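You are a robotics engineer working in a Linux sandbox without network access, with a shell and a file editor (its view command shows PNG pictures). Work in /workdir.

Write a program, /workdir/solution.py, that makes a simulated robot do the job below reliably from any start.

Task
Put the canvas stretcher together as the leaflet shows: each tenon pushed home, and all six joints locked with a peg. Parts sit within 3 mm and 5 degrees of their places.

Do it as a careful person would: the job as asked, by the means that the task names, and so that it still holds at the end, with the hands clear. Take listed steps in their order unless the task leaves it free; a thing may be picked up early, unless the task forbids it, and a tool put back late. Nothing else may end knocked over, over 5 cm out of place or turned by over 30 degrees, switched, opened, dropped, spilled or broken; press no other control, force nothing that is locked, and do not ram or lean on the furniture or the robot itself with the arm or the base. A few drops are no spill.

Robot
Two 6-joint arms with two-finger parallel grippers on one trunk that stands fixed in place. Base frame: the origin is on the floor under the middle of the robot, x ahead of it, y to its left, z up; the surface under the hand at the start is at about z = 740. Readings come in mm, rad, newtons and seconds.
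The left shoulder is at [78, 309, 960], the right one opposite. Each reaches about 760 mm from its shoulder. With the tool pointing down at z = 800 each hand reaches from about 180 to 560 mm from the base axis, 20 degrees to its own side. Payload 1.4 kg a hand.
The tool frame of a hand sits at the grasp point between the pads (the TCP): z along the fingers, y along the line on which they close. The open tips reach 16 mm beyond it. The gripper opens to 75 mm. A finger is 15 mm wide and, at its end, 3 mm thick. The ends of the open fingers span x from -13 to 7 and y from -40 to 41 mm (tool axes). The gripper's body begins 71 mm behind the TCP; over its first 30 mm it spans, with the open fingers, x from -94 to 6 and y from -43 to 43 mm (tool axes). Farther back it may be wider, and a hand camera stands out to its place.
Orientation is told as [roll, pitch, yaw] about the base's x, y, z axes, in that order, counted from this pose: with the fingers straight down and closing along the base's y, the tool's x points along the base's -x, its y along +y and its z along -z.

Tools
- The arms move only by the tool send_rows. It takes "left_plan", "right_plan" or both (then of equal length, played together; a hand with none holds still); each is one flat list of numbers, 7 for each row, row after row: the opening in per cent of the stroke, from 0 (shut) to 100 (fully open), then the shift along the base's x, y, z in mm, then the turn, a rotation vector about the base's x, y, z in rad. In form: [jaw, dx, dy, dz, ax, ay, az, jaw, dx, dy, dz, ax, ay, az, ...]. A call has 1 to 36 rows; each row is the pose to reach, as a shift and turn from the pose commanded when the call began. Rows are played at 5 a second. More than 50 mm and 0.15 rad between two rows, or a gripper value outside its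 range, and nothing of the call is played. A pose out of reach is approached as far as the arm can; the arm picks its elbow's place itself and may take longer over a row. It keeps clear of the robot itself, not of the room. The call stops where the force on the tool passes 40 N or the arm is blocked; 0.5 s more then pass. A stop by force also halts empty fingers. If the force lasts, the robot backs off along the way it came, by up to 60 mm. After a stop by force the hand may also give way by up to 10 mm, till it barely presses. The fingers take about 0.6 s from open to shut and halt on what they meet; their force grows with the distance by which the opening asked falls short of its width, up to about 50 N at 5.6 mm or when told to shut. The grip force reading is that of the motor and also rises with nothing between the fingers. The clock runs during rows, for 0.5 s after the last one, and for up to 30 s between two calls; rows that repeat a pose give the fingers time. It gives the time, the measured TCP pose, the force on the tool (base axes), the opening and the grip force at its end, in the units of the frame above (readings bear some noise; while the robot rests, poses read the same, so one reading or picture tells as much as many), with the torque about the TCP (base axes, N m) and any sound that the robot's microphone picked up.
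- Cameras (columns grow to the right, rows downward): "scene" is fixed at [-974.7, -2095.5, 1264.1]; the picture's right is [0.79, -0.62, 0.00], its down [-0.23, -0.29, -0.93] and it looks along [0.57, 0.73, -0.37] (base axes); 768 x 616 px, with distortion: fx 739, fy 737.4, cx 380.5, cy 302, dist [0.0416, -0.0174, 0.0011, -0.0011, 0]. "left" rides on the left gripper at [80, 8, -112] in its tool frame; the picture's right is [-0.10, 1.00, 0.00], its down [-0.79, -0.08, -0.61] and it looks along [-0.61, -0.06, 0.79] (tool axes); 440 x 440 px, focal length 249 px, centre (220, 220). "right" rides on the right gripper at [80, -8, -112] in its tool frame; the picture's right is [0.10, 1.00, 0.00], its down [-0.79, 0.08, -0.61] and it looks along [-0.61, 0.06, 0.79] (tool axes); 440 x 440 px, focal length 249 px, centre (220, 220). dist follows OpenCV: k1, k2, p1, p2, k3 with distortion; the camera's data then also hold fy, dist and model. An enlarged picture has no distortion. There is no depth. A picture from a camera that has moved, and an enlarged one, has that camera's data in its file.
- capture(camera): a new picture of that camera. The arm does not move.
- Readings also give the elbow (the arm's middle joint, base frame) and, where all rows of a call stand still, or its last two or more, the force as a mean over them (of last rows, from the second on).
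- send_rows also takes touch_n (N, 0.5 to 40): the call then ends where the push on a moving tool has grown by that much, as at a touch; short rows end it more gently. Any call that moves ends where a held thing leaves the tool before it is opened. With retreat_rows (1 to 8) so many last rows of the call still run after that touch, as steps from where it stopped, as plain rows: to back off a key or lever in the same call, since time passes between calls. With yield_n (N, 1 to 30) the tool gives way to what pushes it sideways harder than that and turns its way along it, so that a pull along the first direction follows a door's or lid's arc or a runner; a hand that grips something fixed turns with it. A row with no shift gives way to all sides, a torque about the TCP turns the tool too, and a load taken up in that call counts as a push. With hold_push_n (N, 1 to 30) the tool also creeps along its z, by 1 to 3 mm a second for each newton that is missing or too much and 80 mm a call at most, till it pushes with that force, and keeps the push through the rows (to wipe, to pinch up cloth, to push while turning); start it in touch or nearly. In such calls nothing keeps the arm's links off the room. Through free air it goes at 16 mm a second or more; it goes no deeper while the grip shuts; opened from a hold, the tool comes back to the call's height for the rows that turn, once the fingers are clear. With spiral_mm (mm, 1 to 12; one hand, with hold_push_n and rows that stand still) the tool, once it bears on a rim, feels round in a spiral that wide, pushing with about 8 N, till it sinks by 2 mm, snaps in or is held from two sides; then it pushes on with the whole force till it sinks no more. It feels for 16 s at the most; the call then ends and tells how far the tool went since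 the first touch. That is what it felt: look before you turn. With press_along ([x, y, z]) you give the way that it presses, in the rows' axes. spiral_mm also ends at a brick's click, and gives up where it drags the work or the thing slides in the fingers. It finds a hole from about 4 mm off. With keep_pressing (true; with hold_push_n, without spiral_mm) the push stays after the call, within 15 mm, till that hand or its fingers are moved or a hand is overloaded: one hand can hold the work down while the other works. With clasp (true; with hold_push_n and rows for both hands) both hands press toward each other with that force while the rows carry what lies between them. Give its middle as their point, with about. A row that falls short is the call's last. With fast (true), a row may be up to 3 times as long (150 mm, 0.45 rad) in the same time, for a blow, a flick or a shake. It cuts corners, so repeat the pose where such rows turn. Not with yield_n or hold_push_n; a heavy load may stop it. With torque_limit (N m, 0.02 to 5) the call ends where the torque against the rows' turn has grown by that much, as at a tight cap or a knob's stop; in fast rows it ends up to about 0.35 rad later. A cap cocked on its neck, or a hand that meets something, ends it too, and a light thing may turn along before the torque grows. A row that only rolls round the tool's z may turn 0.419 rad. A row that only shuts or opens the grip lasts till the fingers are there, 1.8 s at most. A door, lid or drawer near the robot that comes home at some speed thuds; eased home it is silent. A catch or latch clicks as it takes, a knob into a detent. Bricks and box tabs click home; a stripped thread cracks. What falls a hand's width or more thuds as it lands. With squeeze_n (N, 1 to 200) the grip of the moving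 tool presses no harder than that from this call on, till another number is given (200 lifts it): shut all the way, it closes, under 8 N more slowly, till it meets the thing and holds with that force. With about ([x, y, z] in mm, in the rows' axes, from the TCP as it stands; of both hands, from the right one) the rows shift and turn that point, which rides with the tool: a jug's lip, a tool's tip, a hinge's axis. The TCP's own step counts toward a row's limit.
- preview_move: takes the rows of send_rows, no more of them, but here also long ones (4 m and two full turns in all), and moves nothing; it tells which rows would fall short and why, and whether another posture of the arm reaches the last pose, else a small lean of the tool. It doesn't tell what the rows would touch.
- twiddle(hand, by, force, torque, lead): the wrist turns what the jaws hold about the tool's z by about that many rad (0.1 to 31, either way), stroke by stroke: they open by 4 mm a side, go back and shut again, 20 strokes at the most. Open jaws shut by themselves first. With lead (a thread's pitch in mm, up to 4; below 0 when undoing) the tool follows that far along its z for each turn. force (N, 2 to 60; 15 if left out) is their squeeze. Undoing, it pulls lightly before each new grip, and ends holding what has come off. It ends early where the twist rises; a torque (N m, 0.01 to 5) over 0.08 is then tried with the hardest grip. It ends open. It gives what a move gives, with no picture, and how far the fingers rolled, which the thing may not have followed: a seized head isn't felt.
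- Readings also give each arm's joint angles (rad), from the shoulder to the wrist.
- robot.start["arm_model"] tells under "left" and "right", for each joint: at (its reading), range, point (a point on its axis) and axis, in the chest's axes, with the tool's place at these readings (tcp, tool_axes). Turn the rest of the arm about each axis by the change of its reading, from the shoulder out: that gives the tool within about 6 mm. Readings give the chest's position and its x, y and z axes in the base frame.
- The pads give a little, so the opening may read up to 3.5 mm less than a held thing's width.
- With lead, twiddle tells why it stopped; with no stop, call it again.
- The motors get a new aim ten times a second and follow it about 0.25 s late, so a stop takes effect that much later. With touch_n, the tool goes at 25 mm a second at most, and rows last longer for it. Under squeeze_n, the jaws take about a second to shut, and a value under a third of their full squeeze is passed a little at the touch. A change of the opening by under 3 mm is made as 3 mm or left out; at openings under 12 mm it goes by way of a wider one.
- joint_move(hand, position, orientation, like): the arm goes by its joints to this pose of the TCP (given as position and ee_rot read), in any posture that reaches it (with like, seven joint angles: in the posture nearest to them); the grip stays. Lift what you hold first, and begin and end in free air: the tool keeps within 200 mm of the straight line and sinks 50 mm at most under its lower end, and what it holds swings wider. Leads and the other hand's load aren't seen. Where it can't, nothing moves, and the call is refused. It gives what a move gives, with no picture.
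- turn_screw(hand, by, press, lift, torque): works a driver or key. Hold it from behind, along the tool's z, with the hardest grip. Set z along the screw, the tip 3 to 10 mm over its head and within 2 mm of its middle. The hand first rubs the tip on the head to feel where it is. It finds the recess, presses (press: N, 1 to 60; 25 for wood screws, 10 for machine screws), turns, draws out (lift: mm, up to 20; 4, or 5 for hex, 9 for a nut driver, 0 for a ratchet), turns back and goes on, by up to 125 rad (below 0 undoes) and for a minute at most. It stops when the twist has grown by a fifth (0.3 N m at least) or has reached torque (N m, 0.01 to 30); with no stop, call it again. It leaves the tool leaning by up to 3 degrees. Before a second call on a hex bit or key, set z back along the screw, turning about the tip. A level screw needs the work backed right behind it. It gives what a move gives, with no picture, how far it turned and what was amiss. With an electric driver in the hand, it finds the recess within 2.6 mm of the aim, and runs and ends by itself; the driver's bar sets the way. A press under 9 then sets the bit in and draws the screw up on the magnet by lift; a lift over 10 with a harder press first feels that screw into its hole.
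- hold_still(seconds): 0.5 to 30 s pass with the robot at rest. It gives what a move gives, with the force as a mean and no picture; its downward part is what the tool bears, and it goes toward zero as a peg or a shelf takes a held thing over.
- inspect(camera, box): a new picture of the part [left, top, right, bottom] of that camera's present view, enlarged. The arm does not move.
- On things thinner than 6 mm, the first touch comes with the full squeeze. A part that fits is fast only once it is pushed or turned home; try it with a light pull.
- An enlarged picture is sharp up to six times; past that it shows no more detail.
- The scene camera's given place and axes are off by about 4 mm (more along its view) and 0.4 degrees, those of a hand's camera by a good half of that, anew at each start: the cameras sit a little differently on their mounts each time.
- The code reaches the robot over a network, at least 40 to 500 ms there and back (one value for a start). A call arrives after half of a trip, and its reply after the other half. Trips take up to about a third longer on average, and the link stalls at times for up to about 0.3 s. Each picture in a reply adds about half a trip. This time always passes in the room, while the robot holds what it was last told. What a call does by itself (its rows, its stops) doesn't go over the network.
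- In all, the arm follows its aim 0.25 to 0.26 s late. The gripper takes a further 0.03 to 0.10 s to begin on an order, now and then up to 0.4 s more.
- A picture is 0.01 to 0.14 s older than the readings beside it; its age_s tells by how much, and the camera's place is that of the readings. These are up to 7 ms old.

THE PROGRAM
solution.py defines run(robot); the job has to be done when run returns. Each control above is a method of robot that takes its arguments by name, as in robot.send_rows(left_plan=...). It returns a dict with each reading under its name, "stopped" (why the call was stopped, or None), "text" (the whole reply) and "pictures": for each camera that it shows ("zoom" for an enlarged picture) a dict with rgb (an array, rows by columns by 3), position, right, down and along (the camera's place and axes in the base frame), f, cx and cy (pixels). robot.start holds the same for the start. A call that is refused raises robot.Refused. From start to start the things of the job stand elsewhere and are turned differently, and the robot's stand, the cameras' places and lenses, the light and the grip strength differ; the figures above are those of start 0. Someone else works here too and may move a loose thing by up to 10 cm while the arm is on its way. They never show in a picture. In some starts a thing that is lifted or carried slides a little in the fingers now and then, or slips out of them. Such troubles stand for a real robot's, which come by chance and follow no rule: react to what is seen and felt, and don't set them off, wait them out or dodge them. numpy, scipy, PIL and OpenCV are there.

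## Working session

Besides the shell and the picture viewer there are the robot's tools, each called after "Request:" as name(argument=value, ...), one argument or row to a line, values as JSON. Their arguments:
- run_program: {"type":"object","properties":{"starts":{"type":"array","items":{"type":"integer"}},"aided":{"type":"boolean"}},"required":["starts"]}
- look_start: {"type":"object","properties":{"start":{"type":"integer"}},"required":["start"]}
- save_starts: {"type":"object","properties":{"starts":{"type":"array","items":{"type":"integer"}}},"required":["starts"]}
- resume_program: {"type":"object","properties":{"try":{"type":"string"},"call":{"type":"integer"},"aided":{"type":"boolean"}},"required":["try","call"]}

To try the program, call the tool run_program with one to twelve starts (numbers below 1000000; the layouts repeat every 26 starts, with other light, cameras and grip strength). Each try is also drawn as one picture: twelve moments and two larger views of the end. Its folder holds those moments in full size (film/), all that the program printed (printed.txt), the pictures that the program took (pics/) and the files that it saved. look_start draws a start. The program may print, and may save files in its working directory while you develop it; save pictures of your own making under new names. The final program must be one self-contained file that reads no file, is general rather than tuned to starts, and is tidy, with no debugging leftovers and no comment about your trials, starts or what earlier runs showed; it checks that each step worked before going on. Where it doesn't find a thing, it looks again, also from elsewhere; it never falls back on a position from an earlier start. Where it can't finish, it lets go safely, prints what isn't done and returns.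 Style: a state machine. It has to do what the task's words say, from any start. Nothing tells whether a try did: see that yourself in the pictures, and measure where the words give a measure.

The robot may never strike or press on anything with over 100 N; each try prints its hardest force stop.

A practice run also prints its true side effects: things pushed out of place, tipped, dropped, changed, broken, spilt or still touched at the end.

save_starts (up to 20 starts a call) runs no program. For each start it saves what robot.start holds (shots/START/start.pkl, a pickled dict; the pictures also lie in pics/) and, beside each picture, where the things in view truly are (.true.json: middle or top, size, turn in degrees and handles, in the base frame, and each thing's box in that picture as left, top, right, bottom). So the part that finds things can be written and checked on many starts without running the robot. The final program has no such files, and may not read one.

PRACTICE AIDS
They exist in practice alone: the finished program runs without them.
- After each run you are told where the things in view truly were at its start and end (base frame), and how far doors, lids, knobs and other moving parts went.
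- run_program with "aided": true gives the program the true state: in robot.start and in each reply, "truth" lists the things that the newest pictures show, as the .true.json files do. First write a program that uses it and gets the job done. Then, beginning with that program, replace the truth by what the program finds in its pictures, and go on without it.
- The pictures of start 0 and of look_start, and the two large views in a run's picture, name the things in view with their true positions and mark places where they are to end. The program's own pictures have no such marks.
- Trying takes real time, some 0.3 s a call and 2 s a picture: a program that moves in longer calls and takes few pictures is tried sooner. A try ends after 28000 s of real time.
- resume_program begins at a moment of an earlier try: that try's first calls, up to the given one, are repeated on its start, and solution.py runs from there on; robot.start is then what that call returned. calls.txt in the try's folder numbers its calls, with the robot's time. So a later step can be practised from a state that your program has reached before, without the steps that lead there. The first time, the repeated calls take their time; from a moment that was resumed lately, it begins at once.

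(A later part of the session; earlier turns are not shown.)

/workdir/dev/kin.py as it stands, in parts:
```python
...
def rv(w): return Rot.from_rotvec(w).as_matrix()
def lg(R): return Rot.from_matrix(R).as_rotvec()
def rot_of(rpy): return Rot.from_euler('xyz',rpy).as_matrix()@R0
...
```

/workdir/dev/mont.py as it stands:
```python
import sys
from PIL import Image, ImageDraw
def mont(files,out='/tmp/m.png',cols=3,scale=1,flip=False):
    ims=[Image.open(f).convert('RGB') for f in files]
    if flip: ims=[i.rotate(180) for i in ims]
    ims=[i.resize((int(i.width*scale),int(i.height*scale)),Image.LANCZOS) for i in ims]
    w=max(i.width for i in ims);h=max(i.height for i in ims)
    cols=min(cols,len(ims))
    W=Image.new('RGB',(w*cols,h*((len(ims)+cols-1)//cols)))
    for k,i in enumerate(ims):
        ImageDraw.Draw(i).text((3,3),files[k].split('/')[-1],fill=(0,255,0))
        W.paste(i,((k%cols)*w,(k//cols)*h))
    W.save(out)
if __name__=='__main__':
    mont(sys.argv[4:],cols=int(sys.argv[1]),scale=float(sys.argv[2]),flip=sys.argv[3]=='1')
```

Request:
run_program(
  starts=[24,1],
  aided=true,
)

```text
start 24: the program ran to its end; ended at 126 s after 84 calls; force stops 0; side effects: none; picture: runs/006_start24/film.png
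truly, at the start (base frame, mm): long stretcher bar middle [450.0, 60.0, 761.0], turned -90.0 degrees; long stretcher bar middle [565.0, 315.0, 761.0], turned 180.0 degrees; short stretcher bar middle [565.0, -165.0, 761.0], turned -90.0 degrees; short stretcher bar middle [565.0, -250.0, 761.0], turned -90.0 degrees; narrow cross brace middle [565.0, 405.0, 761.0], turned -90.0 degrees; locking peg middle [440.0, -330.0, 768.0], turned -90.0 degrees; locking peg middle [490.0, -330.0, 768.0], turned -90.0 degrees; locking peg middle [540.0, -330.0, 768.0], turned -90.0 degrees; locking peg middle [590.0, -330.0, 768.0], turned -90.0 degrees; locking peg middle [640.0, -330.0, 768.0], turned -90.0 degrees; locking peg middle [690.0, -330.0, 768.0], turned -90.0 degrees
truly, at the end (base frame, mm): long stretcher bar middle [450.0, 60.0, 761.0], turned -90.0 degrees; long stretcher bar middle [573.0, 252.0, 761.0], turned -175.0 degrees; short stretcher bar middle [565.0, -165.0, 761.0], turned -90.0 degrees; short stretcher bar middle [565.0, -250.0, 761.0], turned -90.0 degrees; narrow cross brace middle [565.0, 405.0, 761.0], turned -90.0 degrees; locking peg middle [440.0, -330.0, 768.0], turned -90.0 degrees; locking peg middle [490.0, -330.0, 768.0], turned -90.0 degrees; locking peg middle [540.0, -330.0, 768.0], turned -90.0 degrees; locking peg middle [590.0, -330.0, 768.0], turned -90.0 degrees; locking peg middle [640.0, -330.0, 768.0], turned -90.0 degrees; locking peg middle [690.0, -330.0, 768.0], turned -90.0 degrees
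75.0 0.0
56.1 0.1
39.9 0.1
27.9 0.0
15.9 0.1
0.0 40.1

start 1: the program ran to its end; ended at 108 s after 84 calls; force stops 0; side effects: none; picture: runs/006_start1/film.png
truly, at the start (base frame, mm): long stretcher bar middle [451.0, 43.0, 761.0], turned -92.0 degrees; long stretcher bar middle [574.0, 294.0, 761.0], turned 178.0 degrees; short stretcher bar middle [560.0, -185.0, 761.0], turned -92.0 degrees; short stretcher bar middle [557.0, -270.0, 761.0], turned -92.0 degrees; narrow cross brace middle [576.0, 384.0, 761.0], turned -92.0 degrees; locking peg middle [630.0, -352.0, 768.0], turned -92.0 degrees; locking peg middle [680.0, -354.0, 768.0], turned -92.0 degrees
truly, at the end (base frame, mm): long stretcher bar middle [451.0, 43.0, 761.0], turned -92.0 degrees; long stretcher bar middle [574.0, 294.0, 761.0], turned 178.0 degrees; short stretcher bar middle [560.0, -185.0, 761.0], turned -92.0 degrees; short stretcher bar middle [557.0, -270.0, 761.0], turned -92.0 degrees; narrow cross brace middle [576.0, 384.0, 761.0], turned -92.0 degrees; locking peg middle [430.0, -347.0, 768.0], turned -92.0 degrees; locking peg middle [480.0, -348.0, 768.0], turned -92.0 degrees; locking peg middle [530.0, -350.0, 768.0], turned -92.0 degrees; locking peg middle [580.0, -351.0, 768.0], turned -92.0 degrees; locking peg middle [630.0, -352.0, 768.0], turned -92.0 degrees; locking peg middle [680.0, -354.0, 768.0], turned -92.0 degrees
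75.0 0.0
56.0 0.1
40.0 0.0
28.0 0.0
16.0 0.1
0.0 43.3
```

```bash
cd /workdir; ls runs/006_start24; python3 dev/mont.py 6 0.6 1 $(ls runs/006_start24/pics/*.png | tail -n +4 | grep -v zoom| sed -n '1,16p;20,34p' | head -30)
```

```text
calls.txt
film
film.png
log.pkl
pics
printed.txt
solution.py
```

View /tmp/m.png

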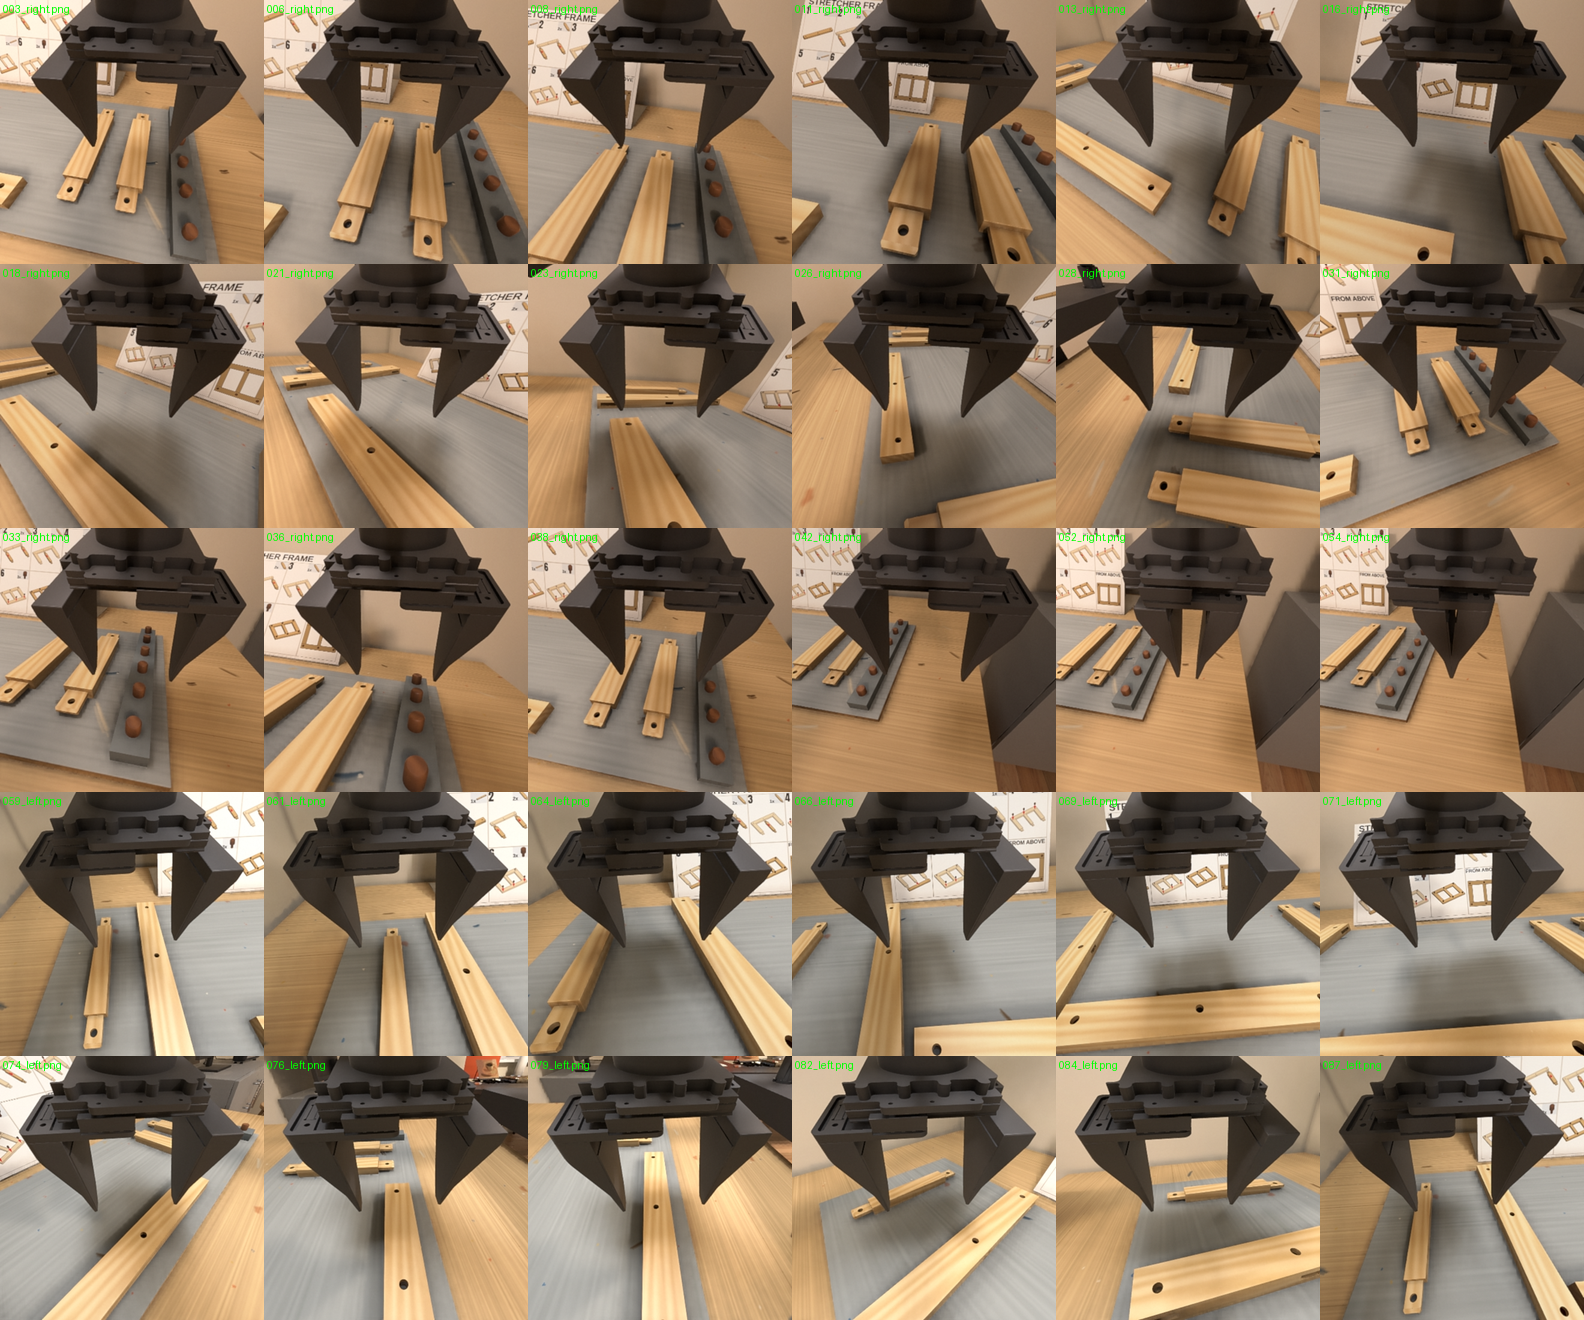

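```bash
cd /workdir; python3 dev/mont.py 7 0.5 1 shots/{?,??}/pics/000_left.png runs/006_start1/pics/00[36]_right.png; cp /tmp/m.png /tmp/m1.png; python3 dev/mont.py 2 1.6 1 runs/006_start1/pics/011_right.png runs/006_start1/pics/033_right.png runs/006_start24/pics/*zoom.png
```

```text
Traceback (most recent call last):
  File "/workdir/dev/mont.py", line 15, in <module>
    mont(sys.argv[4:],cols=int(sys.argv[1]),scale=float(sys.argv[2]),flip=sys.argv[3]=='1')
    ~~~~^^^^^^^^^^^^^^^^^^^^^^^^^^^^^^^^^^^^^^^^^^^^^^^^^^^^^^^^^^^^^^^^^^^^^^^^^^^^^^^^^^^
  File "/workdir/dev/mont.py", line 4, in mont
    ims=[Image.open(f).convert('RGB') for f in files]
         ~~~~~~~~~~^^^
FileNotFoundError: [Errno 2] No such file or directory: 'runs/006_start1/pics/011_right.png'
```

View /tmp/m1.png

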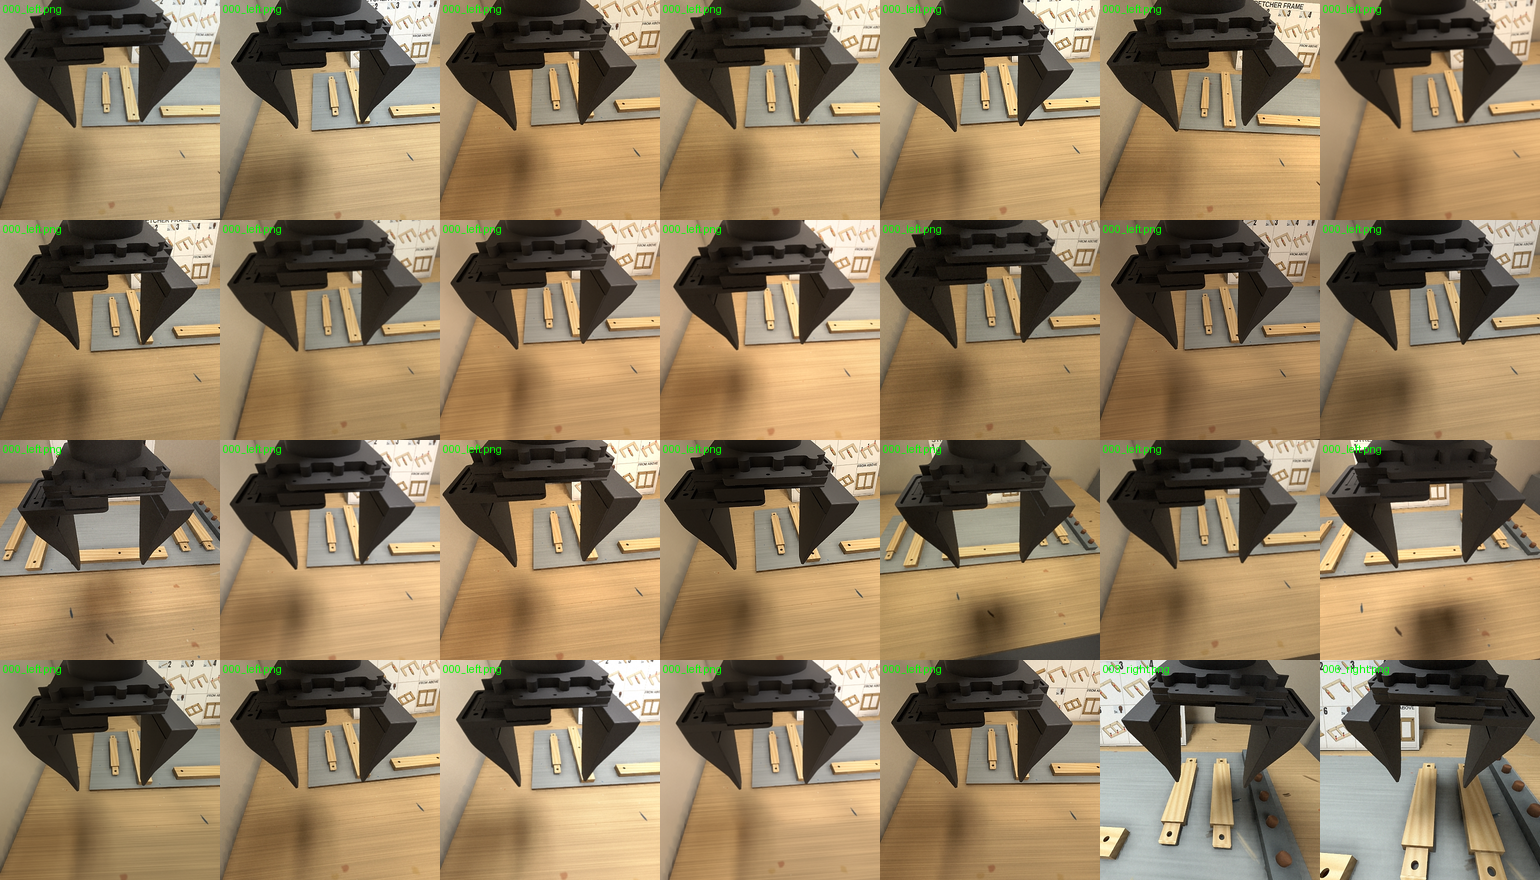

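View /tmp/m.png

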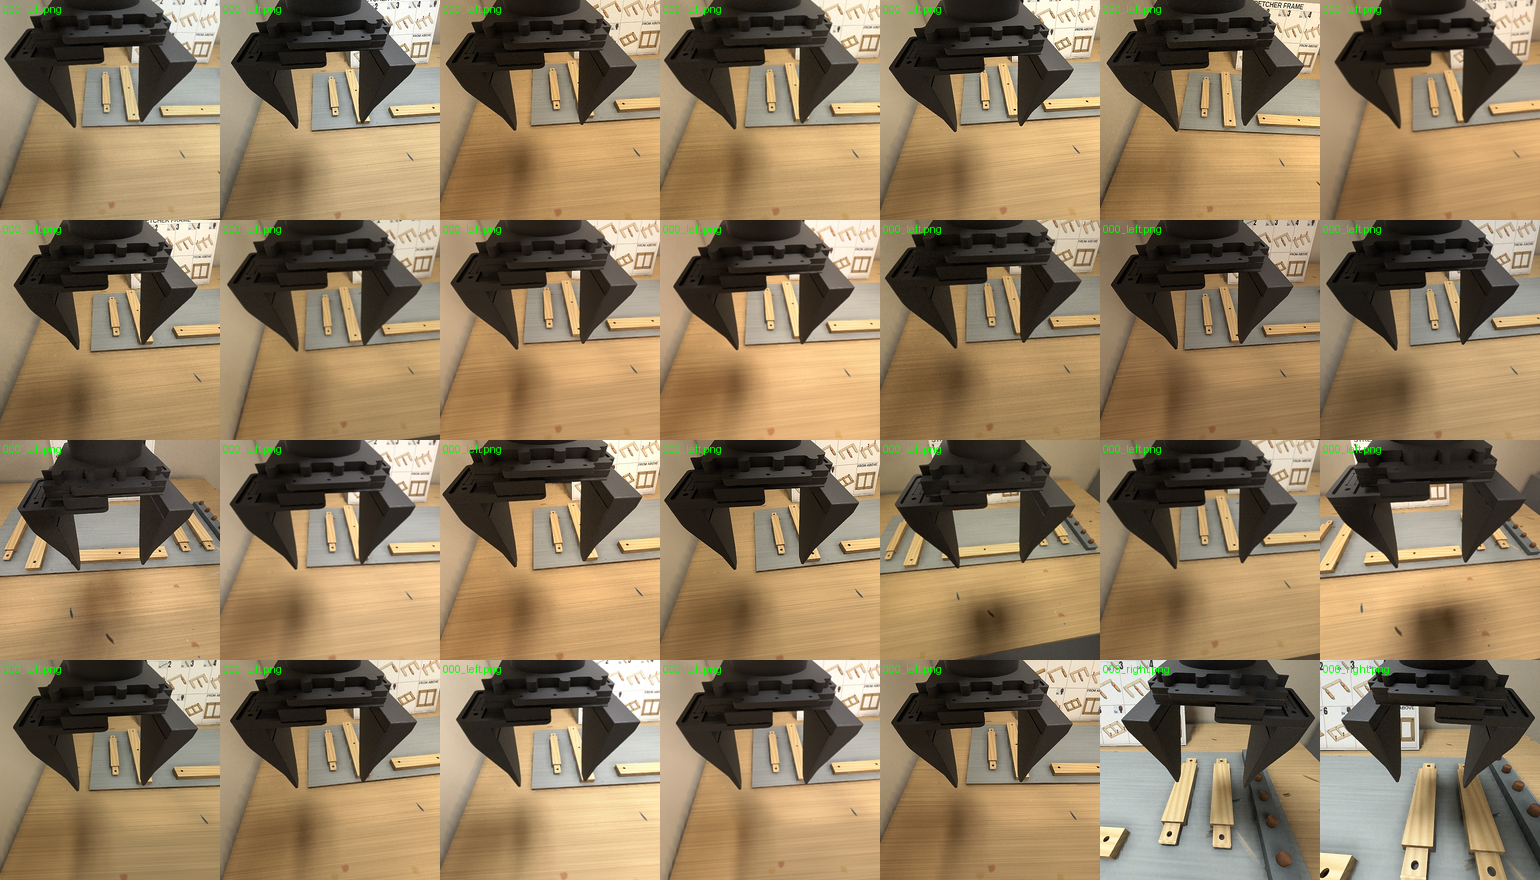

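```bash
cd /workdir; cat > /tmp/r.py <<'E'
import sys,pickle; sys.path.insert(0,'dev')
from kin import *
np.set_printoptions(precision=2,suppress=True,linewidth=150)
for i in range(0,26,2):
    s=pickle.load(open(f'shots/{i}/start.pkl','rb'))
    o=[]
    for k in('left','right'):
        c=s['pictures'][k]; R=rot_of(s[k+'_ee_rot']); p=np.array(s[k+'_position'])
        C=np.array([c['right'],c['down'],c['along']]).T
        o+=[R.T@(c['position']-p),np.degrees(lg(R.T@C)),c['f'],c['cx'],c['rgb'].shape[:2],'dist' in c]
    print(i,*o)
E
python3 /tmp/r.py;  python3 dev/mont.py 2 1.6 1 $(ls runs/006_start1/pics/*_right.png | sed -n '5p;14p') runs/006_start24/pics/*zoom.png
```

```text
0 [  79.09    7.26 -111.89] [-28.49 -31.3   91.77] 249.1 220.0 (440, 440) False [  79.42   -7.31 -111.37] [-30.56 -27.85  81.11] 249.1 220.0 (440, 440) False
2 [  79.13    8.26 -111.91] [-28.43 -31.46  91.84] 249.1 220.0 (440, 440) False [  80.26   -7.73 -111.62] [-30.49 -27.84  81.16] 249.1 220.0 (440, 440) False
4 [  80.59    7.33 -111.81] [-28.39 -31.47  91.7 ] 249.1 220.0 (440, 440) False [  79.02   -7.82 -111.66] [-30.58 -27.87  81.07] 249.1 220.0 (440, 440) False
6 [  79.55    7.11 -111.95] [-28.48 -31.25  91.75] 249.1 220.0 (440, 440) False [  79.19   -7.81 -111.51] [-30.59 -27.55  81.07] 249.1 220.0 (440, 440) False
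8 [  78.35    7.42 -112.05] [-28.46 -31.37  91.76] 249.1 220.0 (440, 440) False [  79.54   -7.44 -111.57] [-30.62 -27.74  81.11] 249.1 220.0 (440, 440) False
10 [  80.4     8.04 -112.01] [-28.5  -31.31  91.76] 249.1 220.0 (440, 440) False [  79.5    -8.3  -111.73] [-30.54 -27.63  81.08] 249.1 220.0 (440, 440) False
12 [  79.92    7.43 -111.97] [-28.41 -31.47  91.76] 249.1 220.0 (440, 440) False [  78.92   -8.03 -111.46] [-30.54 -27.83  81.05] 249.1 220.0 (440, 440) False
14 [  80.02    7.4  -112.24] [-28.45 -31.39  91.7 ] 249.1 220.0 (440, 440) False [  79.06   -7.76 -111.59] [-30.55 -27.67  81.02] 249.1 220.0 (440, 440) False
16 [  79.36    8.6  -112.06] [-28.37 -31.42  91.74] 249.1 220.0 (440, 440) False [  79.74   -7.94 -111.77] [-30.52 -27.79  81.02] 249.1 220.0 (440, 440) False
18 [  79.14    8.68 -112.29] [-28.46 -31.37  91.83] 249.1 220.0 (440, 440) False [  80.31   -7.94 -111.43] [-30.61 -27.78  81.16] 249.1 220.0 (440, 440) False
20 [  79.11    8.44 -112.22] [-28.44 -31.27  91.78] 249.1 220.0 (440, 440) False [  80.11   -7.61 -111.76] [-30.51 -27.7   81.16] 249.1 220.0 (440, 440) False
22 [  79.67    8.6  -112.54] [-28.32 -31.38  91.69] 249.1 220.0 (440, 440) False [  79.81   -8.19 -111.25] [-30.55 -27.7   81.02] 249.1 220.0 (440, 440) False
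24 [  79.02    8.37 -112.14] [-28.57 -31.35  91.71] 249.1 220.0 (440, 440) False [  79.8    -7.8  -111.53] [-30.62 -27.57  81.05] 249.1 220.0 (440, 440) False
```

View /tmp/m.png

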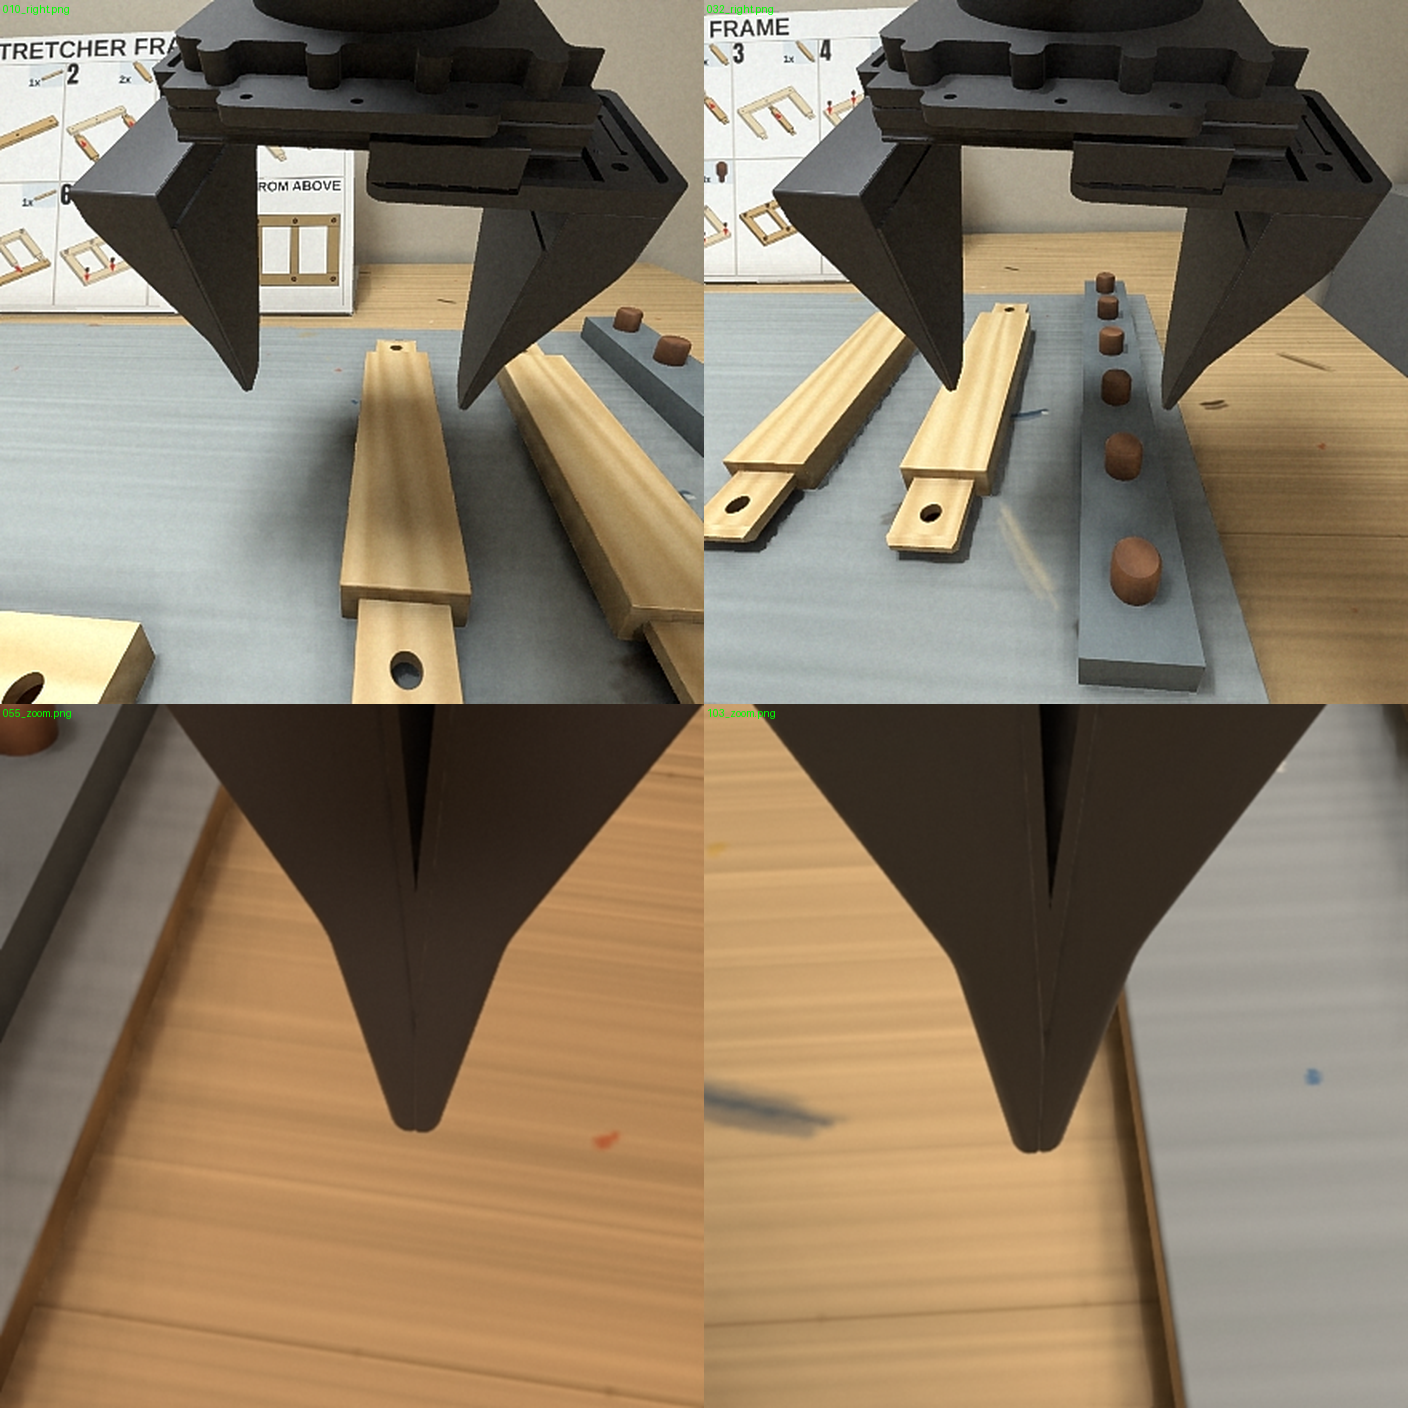

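```bash
cd /workdir; cat > /tmp/r.py <<'E'
import sys,pickle,cv2; sys.path.insert(0,'dev')
from kin import *
np.set_printoptions(precision=1,suppress=True,linewidth=150)
def tips(c):
    g=c['rgb'].astype(float); m=((g.max(2)<80)&(g[...,0]-g[...,2]<30)).astype(np.uint8)
    n,l,st,_=cv2.connectedComponentsWithStats(m); m=l==l[430,220]
    o=[]
    for a,b in((120,220),(220,330)):
        ys,xs=np.nonzero(m[:,a:b]); y=ys.min(); o+=[xs[ys<=y+1].mean()+a,y]
    return np.array(o)
for i in range(0,26):
    s=pickle.load(open(f'shots/{i}/start.pkl','rb'))
    o=[]
    for k in('left','right'):
        c=s['pictures'][k]; R=rot_of(s[k+'_ee_rot']); p=np.array(s[k+'_position'])
        C=np.array([c['right'],c['down'],c['along']]).T
        o+=[R.T@(c['position']-p),np.degrees(lg(R.T@C)),c['f']]
        if k=='left':o+=[tips(c)]
    print(i,*o)
E
python3 /tmp/r.py | awk 'NR%2==0 || NR<8'
```

```text
0 [  79.1    7.3 -111.9] [-28.5 -31.3  91.8] 249.1 [155.6 196.  291.  185. ] [  79.4   -7.3 -111.4] [-30.6 -27.8  81.1] 249.1
1 [  80.     7.6 -112.2] [-28.4 -31.4  91.8] 249.1 [155.  192.  286.9 183. ] [  78.9   -8.2 -111.3] [-30.5 -27.7  81.1] 249.1
2 [  79.1    8.3 -111.9] [-28.4 -31.5  91.8] 249.1 [155.7 192.  290.3 180. ] [  80.3   -7.7 -111.6] [-30.5 -27.8  81.2] 249.1
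3 [  80.     6.9 -112.2] [-28.4 -31.4  91.7] 249.1 [154.9 193.  291.  183. ] [  78.8   -7.8 -111.3] [-30.6 -27.8  81.1] 249.1
4 [  80.6    7.3 -111.8] [-28.4 -31.5  91.7] 249.1 [157.  188.  289.6 177. ] [  79.    -7.8 -111.7] [-30.6 -27.9  81.1] 249.1
5 [  79.     8.6 -111.8] [-28.5 -31.4  91.8] 249.1 [149.2 188.  286.8 178. ] [  80.    -7.9 -111.5] [-30.6 -27.7  81.1] 249.1
6 [  79.5    7.1 -112. ] [-28.5 -31.2  91.8] 249.1 [147.5 194.  281.5 185. ] [  79.2   -7.8 -111.5] [-30.6 -27.5  81.1] 249.1
7 [  79.2    7.2 -112.1] [-28.5 -31.4  91.7] 249.1 [153.  190.  284.8 182. ] [  79.1   -7.3 -112. ] [-30.6 -27.8  81. ] 249.1
9 [  79.     8.2 -112.1] [-28.6 -31.5  91.7] 249.1 [152.8 194.  286.5 182. ] [  79.7   -7.9 -111.6] [-30.6 -27.8  81. ] 249.1
11 [  79.1    7.1 -112.1] [-28.4 -31.4  91.8] 249.1 [152. 196. 289. 184.] [  79.2   -7.6 -111.5] [-30.6 -27.8  81.1] 249.1
13 [  78.7    7.7 -111.9] [-28.5 -31.4  91.7] 249.1 [153.  192.  288.8 180. ] [  79.7   -7.  -111.7] [-30.5 -27.8  81.1] 249.1
15 [  79.1    8.8 -112.1] [-28.4 -31.3  91.7] 249.1 [155.2 192.  288.4 182. ] [  80.1   -8.3 -111.4] [-30.5 -27.6  81. ] 249.1
17 [  79.9    6.8 -112.1] [-28.5 -31.3  91.7] 249.1 [154.  191.  290.5 181. ] [  78.9   -7.7 -111.4] [-30.6 -27.6  81. ] 249.1
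19 [  79.4    8.3 -112. ] [-28.6 -31.4  91.7] 249.1 [154.5 195.  289.5 183. ] [  79.7   -7.8 -111.7] [-30.6 -27.8  81. ] 249.1
21 [  80.6    7.5 -110.8] [-28.4 -31.4  91.8] 249.1 [152.9 188.  284.5 178. ] [  79.2   -7.  -111.7] [-30.6 -27.8  81.1] 249.1
23 [  80.3    8.4 -112.3] [-28.4 -31.4  91.8] 249.1 [149.1 198.  281.3 188. ] [  79.6   -8.4 -111.2] [-30.6 -27.8  81.1] 249.1
25 [  79.8    6.7 -112.3] [-28.6 -31.3  91.8] 249.1 [157.4 195.  288.  185. ] [  79.2   -7.8 -111.2] [-30.7 -27.6  81.1] 249.1
```

```bash
cd /workdir; cat > /tmp/r.py <<'E'
import sys,pickle,cv2; sys.path.insert(0,'dev')
from kin import *
D=pickle.load(open('runs/006_start1/log.pkl','rb'))['log']
J=[l for l in D if l['tag']=='jaw']
ims=[]
for l in (J[0],J[4],J[6],J[10]):
    im=(255*(l['pic']['rgb']/255.)**0.7).astype(np.uint8)[160:400]; im=cv2.resize(im,None,fx=1.75,fy=1.75,interpolation=cv2.INTER_CUBIC)
    for u in range(0,440,20):
        cv2.line(im,(int(u*1.75),0),(int(u*1.75),1000),(0,255,255) if u%100==0 else (0,140,140),1); cv2.putText(im,str(u),(int(u*1.75),10),0,0.33,(0,0,255))
    for v in range(160,400,20):
        cv2.line(im,(0,int((v-160)*1.75)),(1000,int((v-160)*1.75)),(0,255,255) if v%100==0 else (0,140,140),1); cv2.putText(im,str(v),(0,int((v-160)*1.75)),0,0.4,(0,0,255))
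    ims.append(im)
cv2.imwrite('/tmp/m.png',np.vstack([np.hstack(ims[:2]),np.hstack(ims[2:])])[...,::-1])
E
python3 /tmp/r.py
```

```text
(no output)
```

View /tmp/m.png

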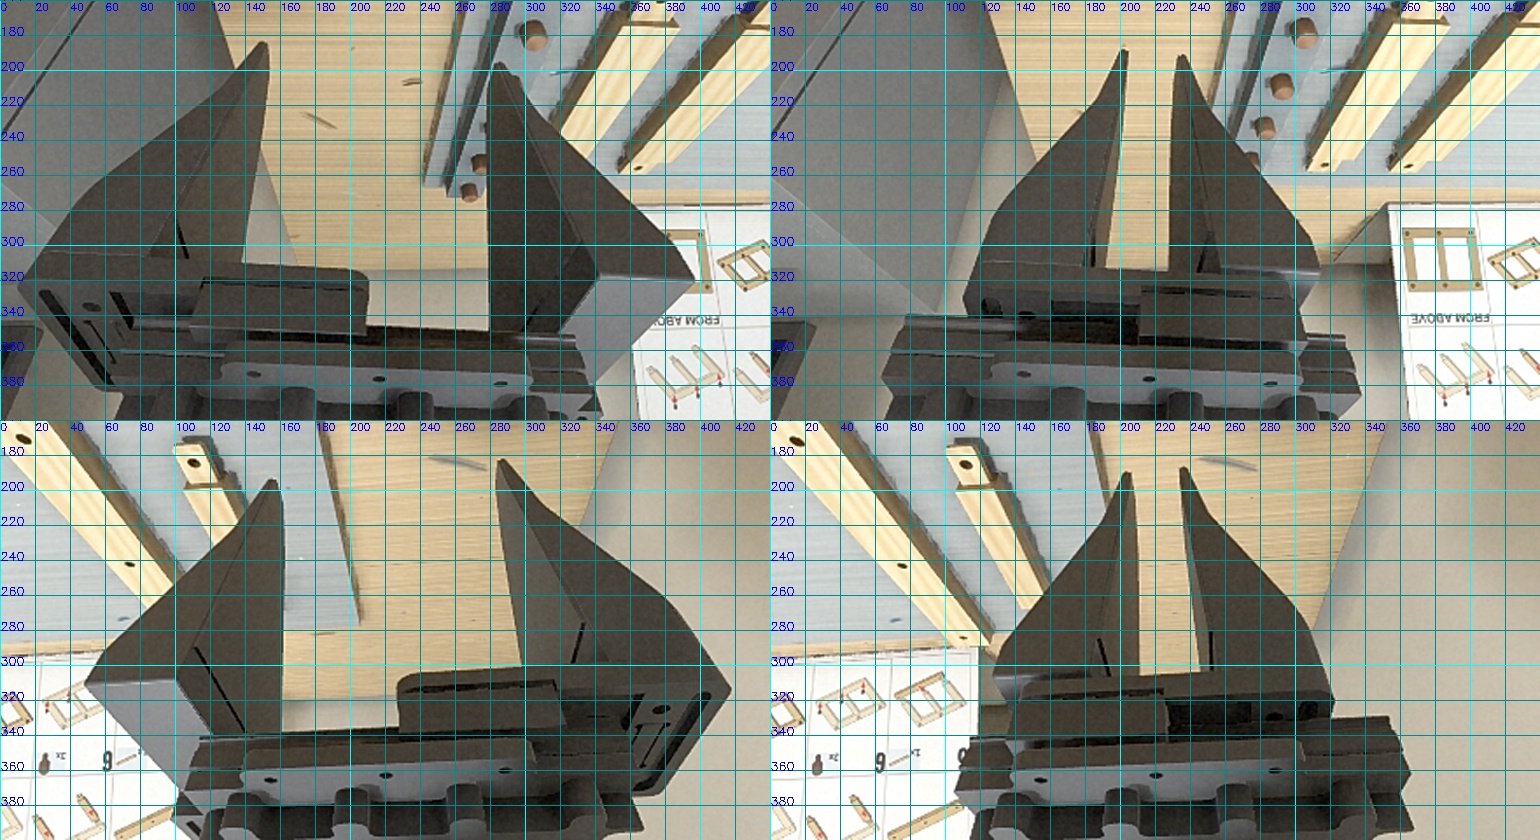

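```bash
cd /workdir; cat > /tmp/r.py <<'E'
import sys,pickle,cv2; sys.path.insert(0,'dev')
from kin import *
np.set_printoptions(precision=2,suppress=True,linewidth=150)
# mean mount
for k in('left','right'):
    P=[];W=[]
    for n in ('006_start1','006_start24'):
      for l in pickle.load(open(f'runs/{n}/log.pkl','rb'))['log']:
        if l['side']!=k: continue
        s=l['read'];c=l['pic']; R=rot_of(s[k+'_ee_rot']); p=np.array(s[k+'_position']); C=np.array([c['right'],c['down'],c['along']]).T
        P.append(R.T@(c['position']-p)); W.append(np.degrees(lg(R.T@C)))
    print(k,np.mean(P,0),np.std(P,0),np.mean(W,0),np.std(W,0)); print(np.array(P)[::12])
pc=np.mean(P,0); C=rv(np.radians(np.mean(W,0)))
def tri(a,b,sg):
    A=[];B=[]
    for (u,v),g in((a,75),(b,16)):
        d=C@[(u-220)/249.1,(v-220)/249.1,1]; d/=np.linalg.norm(d); M=np.eye(3)-np.outer(d,d)
        A.append(M);B.append(M@(pc-[0,sg*g/2,0]))
    return np.linalg.lstsq(np.vstack(A),np.hstack(B),rcond=None)[0]
for a,b in [((151,184),(202,189)),((153,205),(203,209)),((138,310),(192,313)),((130,212),(187,217)),((50,268),(128,277)),((10,325),(110,332))]: print(tri(a,b,-1))
for a,b in [((285,196),(235,192)),((278,215),(229,212)),((279,345),(228,342)),((395,320),(313,315)),((385,300),(307,295))]: print(tri(a,b,1))
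im=cv2.imread('runs/006_start1/pics/032_right.png')[::-1,::-1,::-1].astype(float)
im2=cv2.imread('runs/006_start24/pics/033_right.png')[::-1,::-1,::-1].astype(float)
for I in (im,im2):
  for n,(u,v) in dict(board=(100,400),board2=(200,350),shadow=(150,325),rack=(275,395),peg=(270,355),wood=(160,270),table=(380,350),side=(80,285)).items():
    c=I[v-1:v+2,u-1:u+2].mean((0,1)); print(n,c,np.log(c[0]/c[2]).round(2),np.log(c[0]/c[1]).round(2))
ims=[]
for I in (im,im2):
    L=np.log(I+12); w=L[...,0]-L[...,2]; r=L[...,0]-L[...,1]
    ims.append(np.hstack([np.clip(w*200+60,0,255),np.clip(r*400+60,0,255),np.clip((L[...,1]-L[...,2])*400+60,0,255)]))
cv2.imwrite('/tmp/m.png',np.vstack(ims).astype(np.uint8))
E
python3 /tmp/r.py
```

```text
left [  79.44    8.03 -112.07] [0.68 0.56 0.21] [-28.47 -31.33  91.76] [0.09 0.06 0.05]
[[  79.83    7.65 -111.94]
 [  80.15    7.87 -112.19]
 [  78.85    8.55 -111.66]
 [  78.68    8.47 -111.95]]
right [  79.74   -7.77 -111.68] [0.45 0.33 0.18] [-30.61 -27.69  81.11] [0.09 0.07 0.04]
[[  78.78   -7.17 -112.04]
 [  79.23   -7.7  -111.51]
 [  80.02   -7.72 -111.7 ]
 [  80.1    -7.78 -111.99]]
[ 4.41 -2.84 14.72]
[-6.63 -1.4   9.88]
[-46.47  -2.94 -34.02]
[-0.39 -9.26 -7.03]
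[  0.8  -27.61 -48.44]
[  3.16 -26.05 -72.09]
[ 5.64  0.31 12.13]
[-5.56 -1.95  7.86]
[-60.54   2.59 -42.41]
[  5.08  23.64 -64.15]
[  6.59  23.04 -57.16]
board [171.67 180.   177.78] -0.03 -0.05
board2 [161.11 159.11 144.56] 0.11 0.01
shadow [240.89 209.78 150.56] 0.47 0.14
rack [126.78 138.56 139.89] -0.1 -0.09
peg [142.11 102.    76.89] 0.61 0.33
wood [249.44 228.33 175.67] 0.35 0.09
table [111.44  88.22  56.89] 0.67 0.23
side [71.78 61.11 41.67] 0.54 0.16
board [119.22  80.67  46.56] 0.94 0.39
board2 [111.56 105.78  98.33] 0.13 0.05
shadow [155.11 142.78 130.22] 0.17 0.08
rack [135.56 123.56 111.11] 0.2 0.09
peg [103.    91.89  79.78] 0.26 0.11
wood [80.56 60.56 41.33] 0.67 0.29
table [141.89 100.56  59.11] 0.88 0.34
side [144.89 134.78 125.11] 0.15 0.07
```

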